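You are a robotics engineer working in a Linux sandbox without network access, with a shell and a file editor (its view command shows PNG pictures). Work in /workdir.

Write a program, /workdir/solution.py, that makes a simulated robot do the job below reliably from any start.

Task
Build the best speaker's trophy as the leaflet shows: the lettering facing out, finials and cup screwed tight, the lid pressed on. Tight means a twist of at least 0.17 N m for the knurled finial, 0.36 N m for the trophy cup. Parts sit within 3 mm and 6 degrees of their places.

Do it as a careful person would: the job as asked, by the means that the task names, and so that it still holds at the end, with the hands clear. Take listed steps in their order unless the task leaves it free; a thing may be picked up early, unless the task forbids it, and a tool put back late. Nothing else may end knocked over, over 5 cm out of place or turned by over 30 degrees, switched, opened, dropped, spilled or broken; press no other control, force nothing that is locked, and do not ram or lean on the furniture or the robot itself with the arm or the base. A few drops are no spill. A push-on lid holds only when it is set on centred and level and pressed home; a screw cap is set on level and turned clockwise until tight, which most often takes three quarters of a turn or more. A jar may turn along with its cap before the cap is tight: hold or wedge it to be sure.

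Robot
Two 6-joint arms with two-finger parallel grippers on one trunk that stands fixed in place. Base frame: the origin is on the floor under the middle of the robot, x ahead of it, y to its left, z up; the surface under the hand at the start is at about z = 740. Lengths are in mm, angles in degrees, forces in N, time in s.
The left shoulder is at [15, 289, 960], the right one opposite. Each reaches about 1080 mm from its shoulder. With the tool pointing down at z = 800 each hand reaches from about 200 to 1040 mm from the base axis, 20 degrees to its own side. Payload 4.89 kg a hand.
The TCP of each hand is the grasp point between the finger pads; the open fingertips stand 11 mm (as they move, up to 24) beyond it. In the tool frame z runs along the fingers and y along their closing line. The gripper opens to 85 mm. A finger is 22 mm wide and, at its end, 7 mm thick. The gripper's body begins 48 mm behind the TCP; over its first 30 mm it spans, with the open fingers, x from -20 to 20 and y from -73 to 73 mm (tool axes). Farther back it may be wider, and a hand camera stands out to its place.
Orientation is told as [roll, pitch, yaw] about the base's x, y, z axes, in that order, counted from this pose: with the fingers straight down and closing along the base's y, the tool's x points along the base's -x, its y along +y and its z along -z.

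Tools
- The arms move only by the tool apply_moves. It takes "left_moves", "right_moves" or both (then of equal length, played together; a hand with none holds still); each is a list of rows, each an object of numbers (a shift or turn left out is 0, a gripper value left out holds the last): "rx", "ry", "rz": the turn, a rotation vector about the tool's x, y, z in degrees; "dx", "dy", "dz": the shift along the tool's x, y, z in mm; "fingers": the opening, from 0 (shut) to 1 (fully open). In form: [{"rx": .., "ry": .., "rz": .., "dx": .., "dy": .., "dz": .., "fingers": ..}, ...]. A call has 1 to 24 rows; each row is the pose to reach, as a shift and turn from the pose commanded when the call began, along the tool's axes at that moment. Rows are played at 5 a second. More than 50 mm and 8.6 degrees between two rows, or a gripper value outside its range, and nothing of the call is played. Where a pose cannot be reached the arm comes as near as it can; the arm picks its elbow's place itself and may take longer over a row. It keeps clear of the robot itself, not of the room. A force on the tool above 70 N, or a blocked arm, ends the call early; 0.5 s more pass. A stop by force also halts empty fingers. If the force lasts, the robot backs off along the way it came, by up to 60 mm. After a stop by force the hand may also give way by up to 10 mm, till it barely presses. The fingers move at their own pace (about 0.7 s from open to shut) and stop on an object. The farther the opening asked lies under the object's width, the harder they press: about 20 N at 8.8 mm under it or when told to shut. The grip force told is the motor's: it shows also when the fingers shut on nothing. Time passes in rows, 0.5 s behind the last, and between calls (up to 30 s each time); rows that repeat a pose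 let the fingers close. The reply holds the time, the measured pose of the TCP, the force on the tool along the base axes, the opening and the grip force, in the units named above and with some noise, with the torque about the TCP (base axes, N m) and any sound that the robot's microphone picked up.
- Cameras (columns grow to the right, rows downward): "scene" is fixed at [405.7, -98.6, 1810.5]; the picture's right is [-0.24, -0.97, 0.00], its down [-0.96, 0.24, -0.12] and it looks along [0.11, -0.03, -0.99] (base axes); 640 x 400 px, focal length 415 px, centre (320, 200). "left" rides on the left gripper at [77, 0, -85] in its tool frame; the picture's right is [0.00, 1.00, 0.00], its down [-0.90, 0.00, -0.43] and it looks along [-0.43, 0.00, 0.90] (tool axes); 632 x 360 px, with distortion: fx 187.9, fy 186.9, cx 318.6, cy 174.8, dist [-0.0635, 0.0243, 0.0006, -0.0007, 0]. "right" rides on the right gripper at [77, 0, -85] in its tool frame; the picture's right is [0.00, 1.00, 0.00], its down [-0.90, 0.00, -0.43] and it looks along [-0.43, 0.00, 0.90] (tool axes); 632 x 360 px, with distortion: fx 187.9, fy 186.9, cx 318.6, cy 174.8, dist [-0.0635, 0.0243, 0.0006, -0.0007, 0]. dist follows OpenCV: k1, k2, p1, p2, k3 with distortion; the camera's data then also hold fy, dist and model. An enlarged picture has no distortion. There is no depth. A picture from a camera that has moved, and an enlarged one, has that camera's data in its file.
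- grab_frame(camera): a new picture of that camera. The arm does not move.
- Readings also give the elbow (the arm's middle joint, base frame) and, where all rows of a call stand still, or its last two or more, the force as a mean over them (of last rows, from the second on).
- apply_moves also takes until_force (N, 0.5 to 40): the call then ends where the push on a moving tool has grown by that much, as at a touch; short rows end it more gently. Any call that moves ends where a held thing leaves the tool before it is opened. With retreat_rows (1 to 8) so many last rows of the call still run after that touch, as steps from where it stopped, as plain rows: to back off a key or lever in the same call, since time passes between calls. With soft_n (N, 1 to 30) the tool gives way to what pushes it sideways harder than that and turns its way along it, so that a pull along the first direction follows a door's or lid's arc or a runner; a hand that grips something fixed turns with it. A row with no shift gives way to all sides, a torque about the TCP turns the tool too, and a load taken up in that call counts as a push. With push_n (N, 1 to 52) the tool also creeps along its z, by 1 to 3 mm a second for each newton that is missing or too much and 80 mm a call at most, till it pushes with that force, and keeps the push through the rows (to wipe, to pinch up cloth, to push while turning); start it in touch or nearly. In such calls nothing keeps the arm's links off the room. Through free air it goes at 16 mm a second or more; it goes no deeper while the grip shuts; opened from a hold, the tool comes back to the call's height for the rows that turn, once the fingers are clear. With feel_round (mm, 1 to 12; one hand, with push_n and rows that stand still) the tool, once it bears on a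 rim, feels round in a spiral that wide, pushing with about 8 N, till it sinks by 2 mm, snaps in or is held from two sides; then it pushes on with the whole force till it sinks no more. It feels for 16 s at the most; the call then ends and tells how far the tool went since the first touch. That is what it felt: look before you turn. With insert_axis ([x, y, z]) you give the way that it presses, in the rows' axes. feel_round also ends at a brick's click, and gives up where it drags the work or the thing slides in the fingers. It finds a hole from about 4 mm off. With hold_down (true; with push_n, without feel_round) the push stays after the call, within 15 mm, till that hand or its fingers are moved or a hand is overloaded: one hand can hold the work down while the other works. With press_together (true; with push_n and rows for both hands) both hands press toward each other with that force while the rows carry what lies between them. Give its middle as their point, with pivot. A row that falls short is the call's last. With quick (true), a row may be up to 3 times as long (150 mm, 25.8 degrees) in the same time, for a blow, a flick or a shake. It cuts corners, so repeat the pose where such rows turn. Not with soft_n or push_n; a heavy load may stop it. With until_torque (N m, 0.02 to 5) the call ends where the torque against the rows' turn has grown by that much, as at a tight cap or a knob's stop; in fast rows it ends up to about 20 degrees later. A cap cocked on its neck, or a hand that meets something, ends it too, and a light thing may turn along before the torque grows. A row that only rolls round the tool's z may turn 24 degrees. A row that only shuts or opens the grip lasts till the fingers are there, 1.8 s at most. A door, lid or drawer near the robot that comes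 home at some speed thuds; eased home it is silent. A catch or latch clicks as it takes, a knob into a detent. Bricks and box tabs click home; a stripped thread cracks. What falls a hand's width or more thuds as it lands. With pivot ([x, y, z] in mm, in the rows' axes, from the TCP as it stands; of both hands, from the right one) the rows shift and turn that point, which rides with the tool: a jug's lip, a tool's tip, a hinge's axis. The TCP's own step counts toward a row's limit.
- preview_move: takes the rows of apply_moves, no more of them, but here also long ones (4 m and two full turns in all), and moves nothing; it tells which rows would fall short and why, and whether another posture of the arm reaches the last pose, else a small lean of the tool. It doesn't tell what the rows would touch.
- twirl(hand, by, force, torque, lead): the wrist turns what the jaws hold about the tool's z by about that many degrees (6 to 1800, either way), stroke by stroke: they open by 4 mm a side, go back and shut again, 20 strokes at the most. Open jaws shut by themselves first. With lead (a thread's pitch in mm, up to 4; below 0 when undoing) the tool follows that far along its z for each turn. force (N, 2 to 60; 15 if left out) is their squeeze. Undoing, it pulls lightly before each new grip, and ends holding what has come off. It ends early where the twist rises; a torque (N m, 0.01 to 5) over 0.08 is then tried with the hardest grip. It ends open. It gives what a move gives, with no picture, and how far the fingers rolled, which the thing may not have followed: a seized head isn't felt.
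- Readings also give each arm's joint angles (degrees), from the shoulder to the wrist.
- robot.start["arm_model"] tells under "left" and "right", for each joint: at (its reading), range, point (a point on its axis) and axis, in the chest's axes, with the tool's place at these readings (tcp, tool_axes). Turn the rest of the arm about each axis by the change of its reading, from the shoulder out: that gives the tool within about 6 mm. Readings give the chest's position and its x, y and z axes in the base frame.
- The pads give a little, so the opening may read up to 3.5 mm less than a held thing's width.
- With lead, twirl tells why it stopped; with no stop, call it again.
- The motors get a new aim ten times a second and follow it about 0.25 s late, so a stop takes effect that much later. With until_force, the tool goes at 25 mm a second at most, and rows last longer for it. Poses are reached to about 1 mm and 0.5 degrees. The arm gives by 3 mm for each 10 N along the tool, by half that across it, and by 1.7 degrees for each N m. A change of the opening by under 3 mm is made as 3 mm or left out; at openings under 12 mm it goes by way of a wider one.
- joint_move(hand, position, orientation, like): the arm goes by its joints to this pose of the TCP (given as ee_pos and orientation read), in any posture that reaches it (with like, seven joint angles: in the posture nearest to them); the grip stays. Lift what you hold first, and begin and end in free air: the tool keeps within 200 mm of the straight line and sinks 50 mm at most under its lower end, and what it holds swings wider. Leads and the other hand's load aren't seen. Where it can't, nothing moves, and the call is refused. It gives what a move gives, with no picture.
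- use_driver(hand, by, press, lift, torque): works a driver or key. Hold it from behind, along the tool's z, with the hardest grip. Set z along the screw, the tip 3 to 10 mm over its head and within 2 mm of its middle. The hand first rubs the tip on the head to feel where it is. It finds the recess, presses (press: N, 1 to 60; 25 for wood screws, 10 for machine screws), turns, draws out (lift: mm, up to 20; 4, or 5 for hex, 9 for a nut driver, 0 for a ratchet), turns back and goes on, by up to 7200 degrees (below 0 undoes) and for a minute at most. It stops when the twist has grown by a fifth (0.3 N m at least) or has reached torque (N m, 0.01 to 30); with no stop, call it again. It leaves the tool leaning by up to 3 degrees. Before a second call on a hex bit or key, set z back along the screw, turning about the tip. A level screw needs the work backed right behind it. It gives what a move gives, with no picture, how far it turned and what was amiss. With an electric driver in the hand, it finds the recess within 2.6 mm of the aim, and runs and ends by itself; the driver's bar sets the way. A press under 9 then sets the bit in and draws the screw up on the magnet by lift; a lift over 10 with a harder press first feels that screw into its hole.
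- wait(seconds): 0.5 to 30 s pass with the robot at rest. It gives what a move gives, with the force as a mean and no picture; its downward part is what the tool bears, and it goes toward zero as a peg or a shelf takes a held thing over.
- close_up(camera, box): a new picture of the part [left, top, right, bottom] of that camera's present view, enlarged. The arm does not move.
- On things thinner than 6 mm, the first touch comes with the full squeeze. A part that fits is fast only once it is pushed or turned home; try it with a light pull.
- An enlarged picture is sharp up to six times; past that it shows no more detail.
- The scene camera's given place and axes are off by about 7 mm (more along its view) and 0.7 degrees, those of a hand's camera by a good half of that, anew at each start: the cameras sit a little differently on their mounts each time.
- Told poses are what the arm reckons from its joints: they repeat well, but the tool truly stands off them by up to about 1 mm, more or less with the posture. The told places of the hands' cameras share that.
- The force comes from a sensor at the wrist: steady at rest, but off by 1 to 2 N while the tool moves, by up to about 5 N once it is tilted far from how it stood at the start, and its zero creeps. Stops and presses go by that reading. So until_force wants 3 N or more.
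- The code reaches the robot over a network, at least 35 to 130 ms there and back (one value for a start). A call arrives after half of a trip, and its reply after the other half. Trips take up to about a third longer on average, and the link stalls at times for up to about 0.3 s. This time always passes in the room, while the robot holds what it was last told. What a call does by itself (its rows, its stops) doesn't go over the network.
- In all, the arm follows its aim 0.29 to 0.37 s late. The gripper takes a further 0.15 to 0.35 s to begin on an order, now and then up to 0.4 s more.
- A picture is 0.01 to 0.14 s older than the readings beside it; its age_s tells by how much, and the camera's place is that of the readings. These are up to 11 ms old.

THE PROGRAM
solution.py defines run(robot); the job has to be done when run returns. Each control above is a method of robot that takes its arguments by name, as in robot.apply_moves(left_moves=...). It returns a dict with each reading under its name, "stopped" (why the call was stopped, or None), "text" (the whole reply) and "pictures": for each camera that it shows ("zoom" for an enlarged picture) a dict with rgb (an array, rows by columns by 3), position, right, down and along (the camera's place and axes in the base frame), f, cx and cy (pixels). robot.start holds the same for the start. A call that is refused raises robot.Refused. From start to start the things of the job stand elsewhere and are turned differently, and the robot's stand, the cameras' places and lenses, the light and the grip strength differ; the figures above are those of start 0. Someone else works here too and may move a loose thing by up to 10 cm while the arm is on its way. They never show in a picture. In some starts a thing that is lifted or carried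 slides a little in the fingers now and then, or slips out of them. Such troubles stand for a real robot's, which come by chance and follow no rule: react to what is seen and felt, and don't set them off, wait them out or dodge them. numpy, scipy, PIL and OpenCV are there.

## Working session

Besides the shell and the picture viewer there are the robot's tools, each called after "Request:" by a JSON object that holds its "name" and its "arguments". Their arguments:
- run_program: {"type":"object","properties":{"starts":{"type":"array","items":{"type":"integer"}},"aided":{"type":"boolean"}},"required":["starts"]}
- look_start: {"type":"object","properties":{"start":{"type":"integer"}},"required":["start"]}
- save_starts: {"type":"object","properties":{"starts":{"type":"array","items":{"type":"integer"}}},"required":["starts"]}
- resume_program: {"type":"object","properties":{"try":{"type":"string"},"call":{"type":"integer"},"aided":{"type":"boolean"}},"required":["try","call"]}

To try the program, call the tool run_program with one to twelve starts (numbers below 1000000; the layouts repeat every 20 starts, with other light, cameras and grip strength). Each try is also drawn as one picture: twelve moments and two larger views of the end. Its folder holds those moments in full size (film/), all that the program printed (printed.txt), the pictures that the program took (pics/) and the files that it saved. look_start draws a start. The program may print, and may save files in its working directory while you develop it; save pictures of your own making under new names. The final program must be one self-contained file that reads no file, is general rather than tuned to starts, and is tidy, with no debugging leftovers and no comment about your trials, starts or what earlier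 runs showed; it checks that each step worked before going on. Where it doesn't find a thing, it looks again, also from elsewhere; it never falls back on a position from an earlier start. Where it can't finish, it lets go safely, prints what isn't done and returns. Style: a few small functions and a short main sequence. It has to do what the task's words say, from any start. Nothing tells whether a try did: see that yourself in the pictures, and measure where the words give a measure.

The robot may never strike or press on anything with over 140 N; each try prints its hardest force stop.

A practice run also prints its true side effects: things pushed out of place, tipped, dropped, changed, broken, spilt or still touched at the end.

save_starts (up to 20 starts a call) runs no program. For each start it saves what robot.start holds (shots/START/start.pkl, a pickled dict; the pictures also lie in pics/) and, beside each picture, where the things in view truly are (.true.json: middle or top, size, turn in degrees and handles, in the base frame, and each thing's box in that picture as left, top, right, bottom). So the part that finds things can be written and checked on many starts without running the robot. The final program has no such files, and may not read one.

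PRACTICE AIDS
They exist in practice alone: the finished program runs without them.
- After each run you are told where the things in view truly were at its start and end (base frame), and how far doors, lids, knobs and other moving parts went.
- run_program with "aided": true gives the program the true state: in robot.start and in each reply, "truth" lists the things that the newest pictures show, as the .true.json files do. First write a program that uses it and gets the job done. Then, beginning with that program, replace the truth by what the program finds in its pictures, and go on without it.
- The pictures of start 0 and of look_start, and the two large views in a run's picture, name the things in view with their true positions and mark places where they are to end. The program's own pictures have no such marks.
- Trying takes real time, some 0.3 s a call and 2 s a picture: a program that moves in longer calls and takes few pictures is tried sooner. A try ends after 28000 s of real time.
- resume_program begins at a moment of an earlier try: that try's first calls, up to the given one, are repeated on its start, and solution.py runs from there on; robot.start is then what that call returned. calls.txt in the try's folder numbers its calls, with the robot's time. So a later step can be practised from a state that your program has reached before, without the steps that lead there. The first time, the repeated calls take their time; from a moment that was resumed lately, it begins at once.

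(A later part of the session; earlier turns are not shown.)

View /workdir/tmp/m.png

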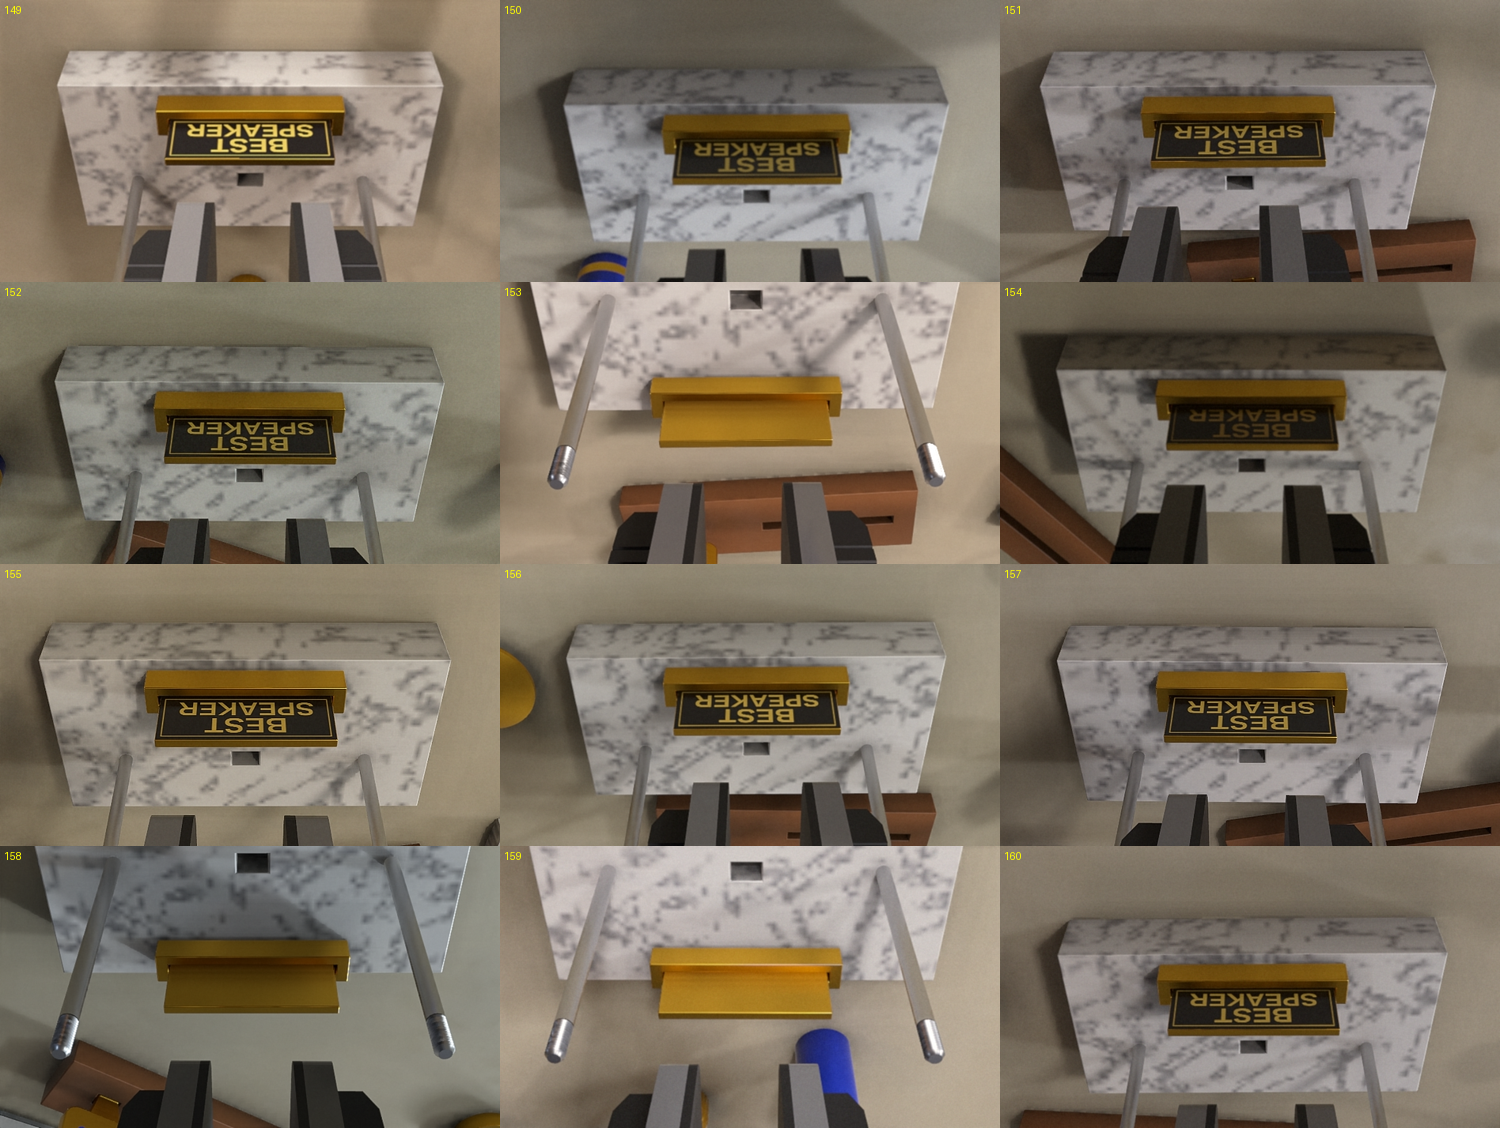

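View /workdir/tmp/m2.png

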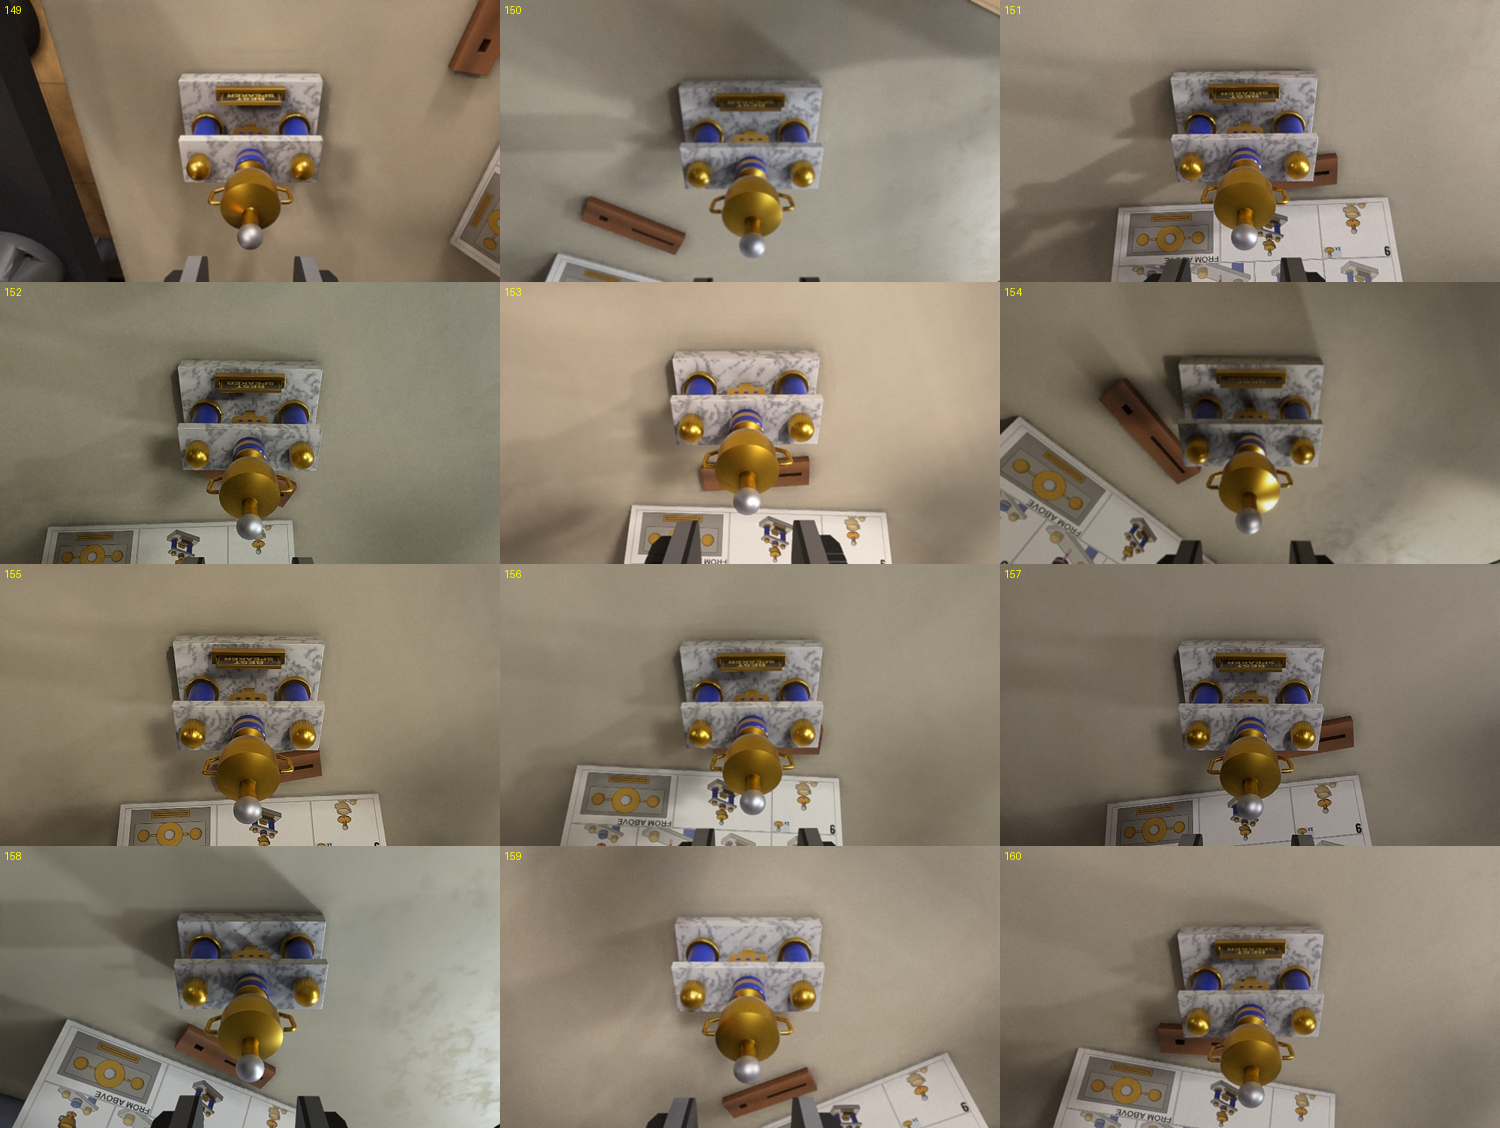

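```bash
cd /workdir; cmp solution.py keep/plain035.py && echo same; wc -l solution.py; ls; cat dev/endcheck.py; head -30 tmp/end035.txt
```

```text
same
1245 solution.py
all.txt
dev
keep
pics
runs
shots
solution.py
src
src_before_021
src_run024
src_run027
start0
tmp
import sys,numpy as np
want=[('plate',0,-33,788,360),('bubble',0,12,783,180),('foot',55,12,773,0),('column',55,12,812,0),('shelf',0,12,868.5,180),('riser',0,12,869,0),('finial',55,12,871,0),('cup',0,12,909,180),('lid',0,12,960.5,0)]
for l in open(sys.argv[1]):
    f=l.split('|'); n,bx,by,a=map(float,f[0].split()); c,s=np.cos(np.radians(a)),np.sin(np.radians(a)); d=[];t=[]
    for (name,x,y,z,per),g in zip(want,f[1:]):
        for it in g.split(';'):
            v=list(map(float,it.split())); u=np.array([c*(v[0]-bx)+s*(v[1]-by),-s*(v[0]-bx)+c*(v[1]-by),v[2]])
            d.append((np.linalg.norm([abs(u[0])-x,u[1]-y,u[2]-z]),name))
            if per: t.append((abs((v[3]-a+per/2)%per-per/2),name))
    print(int(n),'max off %.1f mm (%s)'%max(d),'max turn %.0f deg (%s)'%max(t))
149 434 -168 -178 | 433 -135 788 -178 | 435 -179 783 -178 | 380 -181 773; 490 -177 773 | 490 -178 812; 380 -181 812 | 435 -179 868 2 | 435 -179 869 | 489 -178 871; 379 -182 871 | 435 -179 909 3 | 435 -179 960
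150 404 -106 -69 | 372 -118 788 -69 | 414 -102 783 111 | 395 -51 773; 434 -154 773 | 434 -154 812; 395 -51 812 | 414 -102 868 -69 | 415 -102 869 | 395 -51 871; 434 -154 871 | 414 -102 909 -67 | 414 -102 960
151 592 -142 -92 | 559 -141 788 -91 | 605 -142 783 -91 | 603 -197 773; 606 -88 773 | 606 -87 812; 602 -197 812 | 604 -142 868 -92 | 605 -142 869 | 603 -197 871; 606 -87 871 | 604 -142 909 87 | 604 -142 960
152 526 -86 -89 | 494 -86 788 -89 | 539 -86 783 -89 | 537 -31 773; 539 -141 773 | 538 -31 812; 539 -141 812 | 539 -86 868 91 | 539 -86 869 | 539 -141 871; 538 -31 871 | 539 -86 909 -88 | 539 -86 960
153 562 -127 90 | 595 -127 788 90 | 550 -127 783 90 | 550 -72 773; 550 -182 773 | 551 -182 812; 550 -72 812 | 550 -126 868 -90 | 550 -127 869 | 550 -182 871; 550 -72 871 | 550 -126 909 -88 | 550 -126 960
154 499 -75 -37 | 479 -101 788 -37 | 506 -66 783 -36 | 550 -98 773; 462 -32 773 | 462 -33 812; 550 -99 812 | 506 -66 868 -37 | 506 -65 869 | 550 -98 871; 462 -32 871 | 506 -66 909 -34 | 506 -66 960
155 567 -94 -94 | 534 -92 788 -94 | 579 -95 783 -93 | 575 -149 773; 582 -40 773 | 582 -40 812; 575 -149 812 | 578 -94 868 -93 | 579 -94 869 | 575 -149 871; 582 -40 871 | 578 -94 909 89 | 578 -94 960
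156 593 -85 -91 | 560 -84 788 -91 | 605 -84 783 -91 | 606 -30 773; 604 -140 773 | 604 -139 812; 606 -29 812 | 605 -84 868 -91 | 605 -84 869 | 604 -140 871; 606 -30 871 | 605 -84 909 90 | 605 -84 960
157 599 -141 -97 | 566 -138 788 -96 | 611 -143 783 -97 | 605 -197 773; 617 -88 773 | 604 -197 812; 617 -88 812 | 611 -143 868 -96 | 611 -143 869 | 605 -197 871; 617 -88 871 | 611 -143 909 -95 | 611 -143 960
158 547 -118 119 | 576 -102 788 119 | 536 -124 783 119 | 510 -75 773; 563 -172 773 | 563 -172 812; 510 -75 812 | 537 -123 868 -61 | 537 -123 869 | 510 -75 871; 562 -172 871 | 537 -123 909 122 | 537 -123 960
159 447 -74 62 | 476 -90 788 62 | 436 -68 783 62 | 462 -19 773; 411 -116 773 | 411 -117 812; 463 -19 812 | 436 -69 868 -118 | 436 -68 869 | 410 -117 871; 462 -20 871 | 436 -69 909 -117 | 436 -69 960
160 630 -147 -80 | 598 -152 788 -81 | 642 -145 783 -81 | 633 -91 773; 651 -200 773 | 651 -200 812; 633 -91 812 | 642 -146 868 -81 | 643 -146 869 | 651 -199 871; 633 -91 871 | 642 -146 909 -79 | 642 -146 960
```

Request:
{"name": "run_program", "arguments": {"starts": [161,162,163,164,165,166,167,168], "aided": false}}

```text
start 161: the program ran to its end; ended at 852 s after 399 calls; force stops 0; side effects: none; picture: runs/036_start161/film.png
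truly, at the start (base frame, mm): trophy base middle [555.0, -111.0, 806.0], turned 117.0 degrees; engraved plate middle [677.0, -71.0, 761.0], turned -85.0 degrees; speech bubble middle [684.0, -152.0, 771.0], turned -85.0 degrees; column foot middle [467.0, 105.0, 745.0], turned -85.0 degrees; trophy column middle [422.0, 2.0, 774.0], turned 146.0 degrees; column foot middle [568.0, 73.0, 745.0], turned -77.0 degrees; trophy column middle [430.0, -229.0, 774.0], turned -8.0 degrees; marble shelf middle [722.0, 74.0, 762.0], turned -92.0 degrees; short riser middle [595.0, -325.0, 751.0], turned 54.0 degrees; knurled finial middle [540.0, -382.0, 753.0], turned -16.0 degrees; knurled finial middle [702.0, -242.0, 753.0], turned 84.0 degrees; trophy cup middle [356.0, -151.0, 769.0], turned 160.0 degrees; trophy lid middle [664.0, -307.0, 769.0], turned -176.0 degrees; plate holder middle [680.0, -102.0, 748.0], turned -85.0 degrees; leaflet middle [875.0, -77.0, 873.0], turned -92.0 degrees
truly, at the end (base frame, mm): trophy base middle [554.0, -111.0, 806.0], turned 117.0 degrees; engraved plate middle [584.0, -97.0, 788.0], turned 117.0 degrees; speech bubble middle [544.0, -117.0, 783.0], turned 117.0 degrees; column foot middle [569.0, -166.0, 773.0], turned 180.0 degrees; trophy column middle [519.0, -67.0, 812.0], turned 100.0 degrees; column foot middle [519.0, -67.0, 773.0], turned 9.0 degrees; trophy column middle [569.0, -165.0, 812.0], turned -28.0 degrees; marble shelf middle [544.0, -116.0, 868.0], turned 116.0 degrees; short riser middle [544.0, -116.0, 869.0], turned 66.0 degrees; knurled finial middle [519.0, -67.0, 871.0], turned 6.0 degrees; knurled finial middle [568.0, -166.0, 871.0], turned 72.0 degrees; trophy cup middle [544.0, -116.0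, 909.0], turned 119.0 degrees; trophy lid middle [544.0, -116.0, 960.0], turned -165.0 degrees
Trouble with the finial: the fingers missed the finial.
Screwed down by 2178 degrees; the twist at rest was 0.27 N m.
Screwed down by 2166 degrees; the twist at rest was 0.26 N m.
Screwed down by 1085 degrees; the twist at rest was 0.58 N m.
The trophy is built.

start 162: the program ran to its end; ended at 1007 s after 459 calls; force stops 0; side effects: none; picture: runs/036_start162/film.png
truly, at the start (base frame, mm): trophy base middle [457.0, -81.0, 806.0], turned -3.0 degrees; engraved plate middle [647.0, -78.0, 761.0], turned -87.0 degrees; speech bubble middle [651.0, -160.0, 771.0], turned -87.0 degrees; column foot middle [434.0, -173.0, 745.0], turned -15.0 degrees; trophy column middle [337.0, 60.0, 774.0], turned -169.0 degrees; column foot middle [582.0, -236.0, 745.0], turned 8.0 degrees; trophy column middle [502.0, 22.0, 774.0], turned 163.0 degrees; marble shelf middle [653.0, 44.0, 762.0], turned 11.0 degrees; short riser middle [468.0, -270.0, 751.0], turned 169.0 degrees; knurled finial middle [641.0, -236.0, 753.0], turned 133.0 degrees; knurled finial middle [354.0, -227.0, 753.0], turned -177.0 degrees; trophy cup middle [569.0, -318.0, 769.0], turned -159.0 degrees; trophy lid middle [612.0, -418.0, 769.0], turned -135.0 degrees; plate holder middle [648.0, -110.0, 748.0], turned -87.0 degrees; leaflet middle [863.0, -83.0, 873.0], turned -95.0 degrees
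truly, at the end (base frame, mm): trophy base middle [457.0, -81.0, 806.0], turned -3.0 degrees; engraved plate middle [455.0, -113.0, 788.0], turned -3.0 degrees; speech bubble middle [458.0, -69.0, 783.0], turned -3.0 degrees; column foot middle [403.0, -65.0, 773.0], turned 88.0 degrees; trophy column middle [513.0, -72.0, 812.0], turned 167.0 degrees; column foot middle [513.0, -71.0, 773.0], turned -26.0 degrees; trophy column middle [403.0, -65.0, 812.0], turned 145.0 degrees; marble shelf middle [458.0, -69.0, 868.0], turned -4.0 degrees; short riser middle [458.0, -69.0, 869.0], turned -168.0 degrees; knurled finial middle [403.0, -65.0, 871.0], turned 153.0 degrees; knurled finial middle [513.0, -72.0, 871.0], turned 175.0 degrees; trophy cup middle [458.0, -69.0, 909.0], turned 177.0 degrees; trophy lid middle [458.0, -69.0, 960.0], turned -96.0 degrees
Trouble with the plate: the plate slid in the fingers.
Trouble with the finial: the fingers missed the finial.
Screwed down by 2172 degrees; the twist at rest was 0.26 N m.
Screwed down by 2178 degrees; the twist at rest was 0.26 N m.
Screwed down by 1088 degrees; the twist at rest was 0.59 N m.
The trophy is built.

start 163: the program ran to its end; ended at 741 s after 366 calls; force stops 0; side effects: none; picture: runs/036_start163/film.png
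truly, at the start (base frame, mm): trophy base middle [569.0, -177.0, 806.0], turned 85.0 degrees; engraved plate middle [689.0, -124.0, 761.0], turned -93.0 degrees; speech bubble middle [685.0, -206.0, 771.0], turned -93.0 degrees; column foot middle [625.0, 180.0, 745.0], turned 143.0 degrees; trophy column middle [698.0, -25.0, 774.0], turned -24.0 degrees; column foot middle [529.0, 56.0, 745.0], turned 108.0 degrees; trophy column middle [636.0, 86.0, 774.0], turned -48.0 degrees; marble shelf middle [351.0, -18.0, 762.0], turned -98.0 degrees; short riser middle [466.0, -239.0, 751.0], turned -1.0 degrees; knurled finial middle [404.0, -307.0, 753.0], turned -61.0 degrees; knurled finial middle [431.0, 42.0, 753.0], turned 101.0 degrees; trophy cup middle [618.0, -330.0, 769.0], turned 162.0 degrees; trophy lid middle [334.0, -269.0, 769.0], turned -82.0 degrees; plate holder middle [688.0, -156.0, 748.0], turned -93.0 degrees; leaflet middle [872.0, -107.0, 873.0], turned -90.0 degrees
truly, at the end (base frame, mm): trophy base middle [569.0, -177.0, 806.0], turned 85.0 degrees; engraved plate middle [602.0, -179.0, 788.0], turned 85.0 degrees; speech bubble middle [557.0, -176.0, 783.0], turned 85.0 degrees; column foot middle [562.0, -121.0, 773.0], turned 109.0 degrees; trophy column middle [553.0, -231.0, 812.0], turned -1.0 degrees; column foot middle [552.0, -231.0, 773.0], turned 105.0 degrees; trophy column middle [562.0, -121.0, 812.0], turned -23.0 degrees; marble shelf middle [558.0, -176.0, 868.0], turned -95.0 degrees; short riser middle [558.0, -176.0, 869.0], turned -138.0 degrees; knurled finial middle [562.0, -121.0, 871.0], turned -62.0 degrees; knurled finial middle [553.0, -231.0, 871.0], turned 69.0 degrees; trophy cup middle [558.0,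 -176.0, 909.0], turned -93.0 degrees; trophy lid middle [558.0, -176.0, 960.0], turned -74.0 degrees
Screwed down by 2172 degrees; the twist at rest was 0.20 N m.
Screwed down by 2190 degrees; the twist at rest was 0.26 N m.
Screwed down by 1085 degrees; the twist at rest was 0.60 N m.
The trophy is built.

start 164: the program ran to its end; ended at 777 s after 367 calls; force stops 0; side effects: none; picture: runs/036_start164/film.png
truly, at the start (base frame, mm): trophy base middle [494.0, -103.0, 806.0], turned -163.0 degrees; engraved plate middle [681.0, -35.0, 761.0], turned -92.0 degrees; speech bubble middle [678.0, -117.0, 771.0], turned -92.0 degrees; column foot middle [611.0, 16.0, 745.0], turned -173.0 degrees; trophy column middle [514.0, 92.0, 774.0], turned 107.0 degrees; column foot middle [491.0, 155.0, 745.0], turned 59.0 degrees; trophy column middle [383.0, 54.0, 774.0], turned 79.0 degrees; marble shelf middle [636.0, 91.0, 762.0], turned 0.0 degrees; short riser middle [537.0, -218.0, 751.0], turned 23.0 degrees; knurled finial middle [445.0, -325.0, 753.0], turned -105.0 degrees; knurled finial middle [568.0, -331.0, 753.0], turned -174.0 degrees; trophy cup middle [743.0, -404.0, 769.0], turned -178.0 degrees; trophy lid middle [655.0, -261.0, 769.0], turned -72.0 degrees; plate holder middle [679.0, -67.0, 748.0], turned -92.0 degrees; leaflet middle [855.0, -42.0, 873.0], turned -87.0 degrees
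truly, at the end (base frame, mm): trophy base middle [494.0, -103.0, 806.0], turned -163.0 degrees; engraved plate middle [484.0, -71.0, 788.0], turned -163.0 degrees; speech bubble middle [498.0, -114.0, 783.0], turned -163.0 degrees; column foot middle [550.0, -98.0, 773.0], turned -125.0 degrees; trophy column middle [550.0, -98.0, 812.0], turned 79.0 degrees; column foot middle [445.0, -131.0, 773.0], turned -28.0 degrees; trophy column middle [445.0, -130.0, 812.0], turned 50.0 degrees; marble shelf middle [498.0, -114.0, 868.0], turned 18.0 degrees; short riser middle [499.0, -114.0, 869.0], turned -52.0 degrees; knurled finial middle [550.0, -98.0, 871.0], turned -94.0 degrees; knurled finial middle [445.0, -131.0, 871.0], turned -162.0 degrees; trophy cup middle [498.0, -114.0, 909.0], turned -161.0 degrees; trophy lid middle [498.0, -114.0, 960.0], turned -56.0 degrees
Screwed down by 2172 degrees; the twist at rest was 0.25 N m.
Screwed down by 2178 degrees; the twist at rest was 0.31 N m.
Screwed down by 1097 degrees; the twist at rest was 0.53 N m.
The trophy is built.

start 165: the program ran to its end; ended at 806 s after 370 calls; force stops 0; side effects: none; picture: runs/036_start165/film.png
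truly, at the start (base frame, mm): trophy base middle [514.0, -181.0, 806.0], turned -162.0 degrees; engraved plate middle [685.0, -214.0, 761.0], turned -74.0 degrees; speech bubble middle [708.0, -293.0, 771.0], turned -74.0 degrees; column foot middle [470.0, -340.0, 745.0], turned -85.0 degrees; trophy column middle [413.0, -37.0, 774.0], turned 27.0 degrees; column foot middle [637.0, 21.0, 745.0], turned 82.0 degrees; trophy column middle [441.0, 74.0, 774.0], turned -83.0 degrees; marble shelf middle [708.0, -35.0, 762.0], turned -89.0 degrees; short riser middle [414.0, -421.0, 751.0], turned -31.0 degrees; knurled finial middle [618.0, -290.0, 753.0], turned 5.0 degrees; knurled finial middle [328.0, -389.0, 753.0], turned 155.0 degrees; trophy cup middle [556.0, -427.0, 769.0], turned 126.0 degrees; trophy lid middle [664.0, -473.0, 769.0], turned 50.0 degrees; plate holder middle [694.0, -245.0, 748.0], turned -74.0 degrees; leaflet middle [878.0, -185.0, 873.0], turned -92.0 degrees
truly, at the end (base frame, mm): trophy base middle [514.0, -181.0, 806.0], turned -162.0 degrees; engraved plate middle [505.0, -149.0, 788.0], turned -162.0 degrees; speech bubble middle [518.0, -192.0, 783.0], turned -162.0 degrees; column foot middle [466.0, -209.0, 773.0], turned -124.0 degrees; trophy column middle [571.0, -175.0, 812.0], turned 16.0 degrees; column foot middle [571.0, -175.0, 773.0], turned 68.0 degrees; trophy column middle [466.0, -209.0, 812.0], turned -106.0 degrees; marble shelf middle [518.0, -192.0, 868.0], turned -162.0 degrees; short riser middle [518.0, -192.0, 869.0], turned 22.0 degrees; knurled finial middle [466.0, -209.0, 871.0], turned 8.0 degrees; knurled finial middle [571.0, -175.0, 871.0], turned -145.0 degrees; trophy cup middle [518.0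, -192.0, 909.0], turned -163.0 degrees; trophy lid middle [518.0, -192.0, 960.0], turned 86.0 degrees; lamp reflector middle [513.0, 663.0, 748.0], turned 180.0 degrees
Screwed down by 2160 degrees; the twist at rest was 0.27 N m.
Screwed down by 2172 degrees; the twist at rest was 0.28 N m.
Screwed down by 1089 degrees; the twist at rest was 0.67 N m.
The trophy is built.

start 166: the program ran to its end; ended at 822 s after 394 calls; force stops 0; side effects: none; picture: runs/036_start166/film.png
truly, at the start (base frame, mm): trophy base middle [558.0, -92.0, 806.0], turned -89.0 degrees; engraved plate middle [679.0, -116.0, 761.0], turned -84.0 degrees; speech bubble middle [688.0, -197.0, 771.0], turned -84.0 degrees; column foot middle [446.0, -285.0, 745.0], turned 122.0 degrees; trophy column middle [589.0, -237.0, 774.0], turned 125.0 degrees; column foot middle [472.0, 177.0, 745.0], turned -123.0 degrees; trophy column middle [593.0, 77.0, 774.0], turned 179.0 degrees; marble shelf middle [725.0, 199.0, 762.0], turned -161.0 degrees; short riser middle [528.0, 34.0, 751.0], turned 3.0 degrees; knurled finial middle [309.0, -227.0, 753.0], turned 125.0 degrees; knurled finial middle [522.0, -380.0, 753.0], turned -108.0 degrees; trophy cup middle [617.0, -348.0, 769.0], turned -179.0 degrees; trophy lid middle [422.0, -149.0, 769.0], turned 104.0 degrees; plate holder middle [682.0, -148.0, 748.0], turned -84.0 degrees; leaflet middle [829.0, -161.0, 873.0], turned -89.0 degrees
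truly, at the end (base frame, mm): trophy base middle [558.0, -92.0, 806.0], turned -89.0 degrees; engraved plate middle [525.0, -92.0, 788.0], turned -89.0 degrees; speech bubble middle [570.0, -91.0, 783.0], turned -88.0 degrees; column foot middle [570.0, -146.0, 773.0], turned -178.0 degrees; trophy column middle [568.0, -37.0, 812.0], turned -172.0 degrees; column foot middle [569.0, -36.0, 773.0], turned -121.0 degrees; trophy column middle [571.0, -146.0, 812.0], turned -160.0 degrees; marble shelf middle [570.0, -91.0, 868.0], turned -89.0 degrees; short riser middle [570.0, -91.0, 869.0], turned -58.0 degrees; knurled finial middle [571.0, -146.0, 871.0], turned 118.0 degrees; knurled finial middle [569.0, -36.0, 871.0], turned -66.0 degrees; trophy cup middle [570.0, -91.0, 909.0], turned -87.0 degrees; trophy lid middle [570.0, -91.0, 960.0], turned 108.0 degrees
Trouble with the shelf: the shelf is not where it was.
Screwed down by 2166 degrees; the twist at rest was 0.31 N m.
Screwed down by 2165 degrees; the twist at rest was 0.25 N m.
Screwed down by 1085 degrees; the twist at rest was 0.53 N m.
The trophy is built.

start 167: the program ran to its end; ended at 728 s after 353 calls; force stops 0; side effects: none; picture: runs/036_start167/film.png
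truly, at the start (base frame, mm): trophy base middle [594.0, -109.0, 806.0], turned -87.0 degrees; engraved plate middle [705.0, -102.0, 761.0], turned -79.0 degrees; speech bubble middle [720.0, -183.0, 771.0], turned -79.0 degrees; column foot middle [412.0, -6.0, 745.0], turned -149.0 degrees; trophy column middle [409.0, -305.0, 774.0], turned -72.0 degrees; column foot middle [355.0, 101.0, 745.0], turned 19.0 degrees; trophy column middle [337.0, 22.0, 774.0], turned 80.0 degrees; marble shelf middle [582.0, 146.0, 762.0], turned -149.0 degrees; short riser middle [462.0, -181.0, 751.0], turned -17.0 degrees; knurled finial middle [733.0, -361.0, 753.0], turned -26.0 degrees; knurled finial middle [458.0, -417.0, 753.0], turned -173.0 degrees; trophy cup middle [562.0, -271.0, 769.0], turned -142.0 degrees; trophy lid middle [676.0, -269.0, 769.0], turned -87.0 degrees; plate holder middle [711.0, -133.0, 748.0], turned -79.0 degrees; leaflet middle [873.0, -85.0, 873.0], turned -87.0 degrees
truly, at the end (base frame, mm): trophy base middle [594.0, -109.0, 806.0], turned -86.0 degrees; engraved plate middle [561.0, -111.0, 788.0], turned -86.0 degrees; speech bubble middle [606.0, -108.0, 783.0], turned -86.0 degrees; column foot middle [609.0, -163.0, 773.0], turned 138.0 degrees; trophy column middle [602.0, -54.0, 812.0], turned -21.0 degrees; column foot middle [602.0, -53.0, 773.0], turned 25.0 degrees; trophy column middle [609.0, -164.0, 812.0], turned 100.0 degrees; marble shelf middle [606.0, -109.0, 868.0], turned -86.0 degrees; short riser middle [606.0, -108.0, 869.0], turned -6.0 degrees; knurled finial middle [602.0, -53.0, 871.0], turned 1.0 degrees; knurled finial middle [609.0, -163.0, 871.0], turned -144.0 degrees; trophy cup middle [606.0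, -109.0, 909.0], turned -88.0 degrees; trophy lid middle [606.0, -109.0, 960.0], turned -67.0 degrees
Screwed down by 2165 degrees; the twist at rest was 0.33 N m.
Screwed down by 2165 degrees; the twist at rest was 0.31 N m.
Screwed down by 1085 degrees; the twist at rest was 0.67 N m.
The trophy is built.

start 168: the program ran to its end; ended at 785 s after 374 calls; force stops 0; side effects: none; picture: runs/036_start168/film.png
truly, at the start (base frame, mm): trophy base middle [551.0, -167.0, 806.0], turned 86.0 degrees; engraved plate middle [698.0, -126.0, 761.0], turned -100.0 degrees; speech bubble middle [683.0, -206.0, 771.0], turned -100.0 degrees; column foot middle [389.0, -66.0, 745.0], turned -150.0 degrees; trophy column middle [402.0, 25.0, 774.0], turned 8.0 degrees; column foot middle [486.0, 6.0, 745.0], turned 164.0 degrees; trophy column middle [456.0, -234.0, 774.0], turned 136.0 degrees; marble shelf middle [651.0, 78.0, 762.0], turned -121.0 degrees; short riser middle [515.0, -381.0, 751.0], turned -143.0 degrees; knurled finial middle [459.0, -121.0, 753.0], turned -87.0 degrees; knurled finial middle [544.0, -304.0, 753.0], turned -1.0 degrees; trophy cup middle [686.0, -385.0, 769.0], turned 90.0 degrees; trophy lid middle [387.0, -366.0, 769.0], turned 128.0 degrees; leaflet middle [861.0, -130.0, 873.0], turned -90.0 degrees; plate holder middle [692.0, -157.0, 748.0], turned -100.0 degrees
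truly, at the end (base frame, mm): trophy base middle [551.0, -167.0, 806.0], turned 86.0 degrees; engraved plate middle [584.0, -169.0, 788.0], turned 86.0 degrees; speech bubble middle [539.0, -166.0, 783.0], turned 86.0 degrees; column foot middle [535.0, -221.0, 773.0], turned -66.0 degrees; trophy column middle [544.0, -112.0, 812.0], turned 17.0 degrees; column foot middle [543.0, -112.0, 773.0], turned -141.0 degrees; trophy column middle [535.0, -221.0, 812.0], turned 175.0 degrees; marble shelf middle [540.0, -166.0, 868.0], turned -94.0 degrees; short riser middle [540.0, -166.0, 869.0], turned -116.0 degrees; knurled finial middle [543.0, -111.0, 871.0], turned -66.0 degrees; knurled finial middle [535.0, -221.0, 871.0], turned 51.0 degrees; trophy cup middle [540.0, -166.0, 909.0], turned -92.0 degrees; trophy lid middle [540.0, -166.0, 960.0], turned 155.0 degrees; lamp reflector middle [513.0, 713.0, 748.0], turned -180.0 degrees
Screwed down by 2166 degrees; the twist at rest was 0.25 N m.
Screwed down by 2178 degrees; the twist at rest was 0.27 N m.
Screwed down by 1085 degrees; the twist at rest was 0.59 N m.
The trophy is built.
```

```bash
cd /workdir; cmp solution.py keep/plain035.py && echo same
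cat > tmp/end036.txt <<'E'
161 554 -111 117 | 584 -97 788 117 | 544 -117 783 117 | 569 -166 773; 519 -67 773 | 519 -67 812; 569 -165 812 | 544 -116 868 116 | 544 -116 869 | 519 -67 871; 568 -166 871 | 544 -116 909 119 | 544 -116 960
162 457 -81 -3 | 455 -113 788 -3 | 458 -69 783 -3 | 403 -65 773; 513 -71 773 | 513 -72 812; 403 -65 812 | 458 -69 868 -4 | 458 -69 869 | 403 -65 871; 513 -72 871 | 458 -69 909 177 | 458 -69 960
163 569 -177 85 | 602 -179 788 85 | 557 -176 783 85 | 562 -121 773; 552 -231 773 | 553 -231 812; 562 -121 812 | 558 -176 868 -95 | 558 -176 869 | 562 -121 871; 553 -231 871 | 558 -176 909 -93 | 558 -176 960
164 494 -103 -163 | 484 -71 788 -163 | 498 -114 783 -163 | 550 -98 773; 445 -131 773 | 550 -98 812; 445 -130 812 | 498 -114 868 18 | 499 -114 869 | 550 -98 871; 445 -131 871 | 498 -114 909 -161 | 498 -114 960
165 514 -181 -162 | 505 -149 788 -162 | 518 -192 783 -162 | 466 -209 773; 571 -175 773 | 571 -175 812; 466 -209 812 | 518 -192 868 -162 | 518 -192 869 | 466 -209 871; 571 -175 871 | 518 -192 909 -163 | 518 -192 960
166 558 -92 -89 | 525 -92 788 -89 | 570 -91 783 -88 | 570 -146 773; 569 -36 773 | 568 -37 812; 571 -146 812 | 570 -91 868 -89 | 570 -91 869 | 571 -146 871; 569 -36 871 | 570 -91 909 -87 | 570 -91 960
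167 594 -109 -86 | 561 -111 788 -86 | 606 -108 783 -86 | 609 -163 773; 602 -53 773 | 602 -54 812; 609 -164 812 | 606 -109 868 -86 | 606 -108 869 | 602 -53 871; 609 -163 871 | 606 -109 909 -88 | 606 -109 960
168 551 -167 86 | 584 -169 788 86 | 539 -166 783 86 | 535 -221 773; 543 -112 773 | 544 -112 812; 535 -221 812 | 540 -166 868 -94 | 540 -166 869 | 543 -111 871; 535 -221 871 | 540 -166 909 -92 | 540 -166 960
E
python dev/endcheck.py tmp/end036.txt
ls runs/036_start161 runs/036_start161/film
for s in 161 162 163 164 165 166 167 168; do echo == $s; cat runs/036_start$s/printed.txt; done
python -c "
from PIL import Image
print(Image.open('runs/036_start161/film.png').size)"
```

```text
same
161 max off 1.1 mm (plate) max turn 2 deg (cup)
162 max off 1.2 mm (foot) max turn 1 deg (shelf)
163 max off 1.1 mm (shelf) max turn 2 deg (cup)
164 max off 1.6 mm (riser) max turn 2 deg (cup)
165 max off 1.3 mm (plate) max turn 1 deg (cup)
166 max off 1.2 mm (foot) max turn 2 deg (cup)
167 max off 1.3 mm (column) max turn 2 deg (cup)
168 max off 1.3 mm (column) max turn 2 deg (cup)
runs/036_start161:
calls.txt
film
film.png
pics
printed.txt
solution.py

runs/036_start161/film:
00_0s.png
01_27s.png
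02_91s.png
03_120s.png
04_154s.png
05_195s.png
06_260s.png
07_321s.png
08_415s.png
09_525s.png
10_691s.png
11_852s.png
== 161
Trouble with the finial: the fingers missed the finial.
Screwed down by 2178 degrees; the twist at rest was 0.27 N m.
Screwed down by 2166 degrees; the twist at rest was 0.26 N m.
Screwed down by 1085 degrees; the twist at rest was 0.58 N m.
The trophy is built.
== 162
Trouble with the plate: the plate slid in the fingers.
Trouble with the finial: the fingers missed the finial.
Screwed down by 2172 degrees; the twist at rest was 0.26 N m.
Screwed down by 2178 degrees; the twist at rest was 0.26 N m.
Screwed down by 1088 degrees; the twist at rest was 0.59 N m.
The trophy is built.
== 163
Screwed down by 2172 degrees; the twist at rest was 0.20 N m.
Screwed down by 2190 degrees; the twist at rest was 0.26 N m.
Screwed down by 1085 degrees; the twist at rest was 0.60 N m.
The trophy is built.
== 164
Screwed down by 2172 degrees; the twist at rest was 0.25 N m.
Screwed down by 2178 degrees; the twist at rest was 0.31 N m.
Screwed down by 1097 degrees; the twist at rest was 0.53 N m.
The trophy is built.
== 165
Screwed down by 2160 degrees; the twist at rest was 0.27 N m.
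Screwed down by 2172 degrees; the twist at rest was 0.28 N m.
Screwed down by 1089 degrees; the twist at rest was 0.67 N m.
The trophy is built.
== 166
Trouble with the shelf: the shelf is not where it was.
Screwed down by 2166 degrees; the twist at rest was 0.31 N m.
Screwed down by 2165 degrees; the twist at rest was 0.25 N m.
Screwed down by 1085 degrees; the twist at rest was 0.53 N m.
The trophy is built.
== 167
Screwed down by 2165 degrees; the twist at rest was 0.33 N m.
Screwed down by 2165 degrees; the twist at rest was 0.31 N m.
Screwed down by 1085 degrees; the twist at rest was 0.67 N m.
The trophy is built.
== 168
Screwed down by 2166 degrees; the twist at rest was 0.25 N m.
Screwed down by 2178 degrees; the twist at rest was 0.27 N m.
Screwed down by 1085 degrees; the twist at rest was 0.59 N m.
The trophy is built.
(1280, 1000)
```

View /workdir/runs/036_start161/film.png

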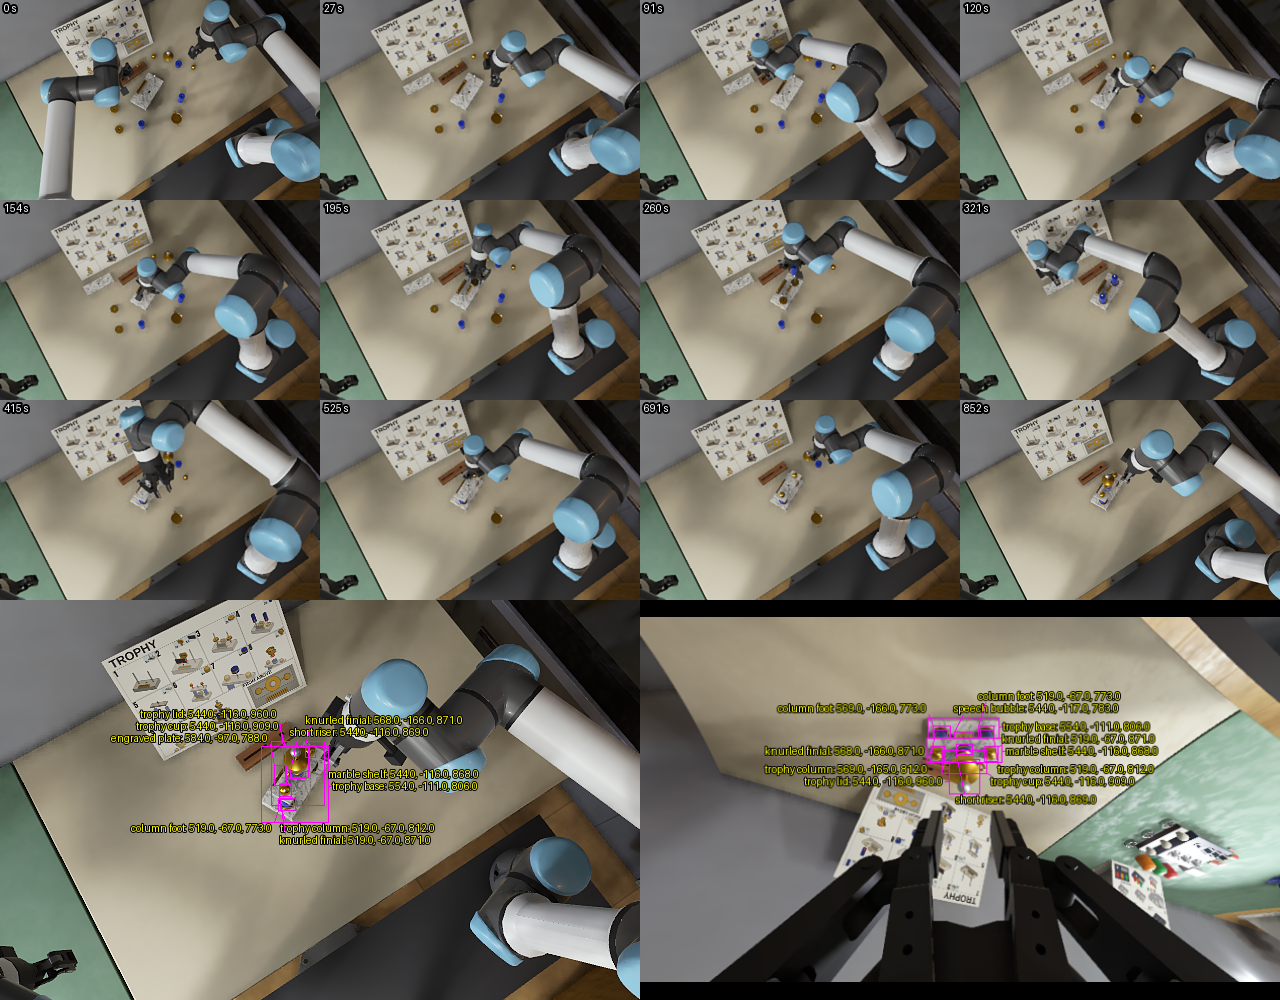

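```bash
cd /workdir; ls runs/036_start161/pics | tail -8; ls runs/036_start161/pics | grep -c png; python - <<'E'
from PIL import Image, ImageDraw
import glob
M=Image.new('RGB',(1600,900))
for i,s in enumerate(range(161,169)):
    fs=sorted(glob.glob(f'runs/036_start{s}/pics/*.png'))
    z=[f for f in fs if 'zoom' in f]
    f=(z or fs)[-1]
    im=Image.open(f).convert('RGB'); print(s,f,im.size,fs[-3:])
    im.thumbnail((400,450)); 
    M.paste(im,((i%4)*400,(i//4)*450)); ImageDraw.Draw(M).text(((i%4)*400+4,(i//4)*450+4),str(s),fill='red')
M.save('tmp/end036.png')
E
grep -n "missed\|slid\|not where" solution.py; sed -n 1,12p runs/036_start161/calls.txt | cut -c1-200
```

```text
430_zoom.json
430_zoom.png
431_zoom.json
431_zoom.png
443_zoom.json
443_zoom.png
444_zoom.json
444_zoom.png
103
161 runs/036_start161/pics/444_zoom.png (632, 357) ['runs/036_start161/pics/431_zoom.png', 'runs/036_start161/pics/443_zoom.png', 'runs/036_start161/pics/444_zoom.png']
162 runs/036_start162/pics/505_zoom.png (632, 357) ['runs/036_start162/pics/491_zoom.png', 'runs/036_start162/pics/504_zoom.png', 'runs/036_start162/pics/505_zoom.png']
163 runs/036_start163/pics/409_zoom.png (632, 357) ['runs/036_start163/pics/396_zoom.png', 'runs/036_start163/pics/408_zoom.png', 'runs/036_start163/pics/409_zoom.png']
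164 runs/036_start164/pics/410_zoom.png (632, 357) ['runs/036_start164/pics/397_zoom.png', 'runs/036_start164/pics/409_zoom.png', 'runs/036_start164/pics/410_zoom.png']
165 runs/036_start165/pics/414_zoom.png (632, 357) ['runs/036_start165/pics/401_zoom.png', 'runs/036_start165/pics/413_zoom.png', 'runs/036_start165/pics/414_zoom.png']
166 runs/036_start166/pics/438_zoom.png (632, 357) ['runs/036_start166/pics/426_zoom.png', 'runs/036_start166/pics/437_zoom.png', 'runs/036_start166/pics/438_zoom.png']
167 runs/036_start167/pics/396_zoom.png (632, 357) ['runs/036_start167/pics/382_zoom.png', 'runs/036_start167/pics/395_zoom.png', 'runs/036_start167/pics/396_zoom.png']
168 runs/036_start168/pics/418_zoom.png (632, 357) ['runs/036_start168/pics/404_zoom.png', 'runs/036_start168/pics/417_zoom.png', 'runs/036_start168/pics/418_zoom.png']
492:def slide(view, shape, T, others, level):
493:    """The pose of a held part that was at T and may have slid between the pads; T itself if it has not."""
946:            raise Trouble(f"the {thing.name} is not where it was")
972:    def has_slid(self):
973:        """Looks whether the load has slid in the fingers; if so, notes how it sits now."""
978:        now = slide(view, shape, T, others, spin(heading(hand.T)))
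1004:            raise Trouble(f"the fingers missed the {name}")
1076:            if self.has_slid() and len(self.tried) < 4:
1077:                raise Trouble(f"the {name} slid in the fingers")
1123:                self.has_slid()
1 3.7 s apply_moves
2 6.5 s apply_moves
3 6.5 s close_up
4 13.3 s apply_moves
5 13.3 s close_up
6 16.5 s apply_moves
7 16.5 s close_up
8 19.9 s apply_moves
9 20.0 s close_up
10 22.8 s apply_moves
11 22.8 s close_up
12 26.6 s apply_moves
```

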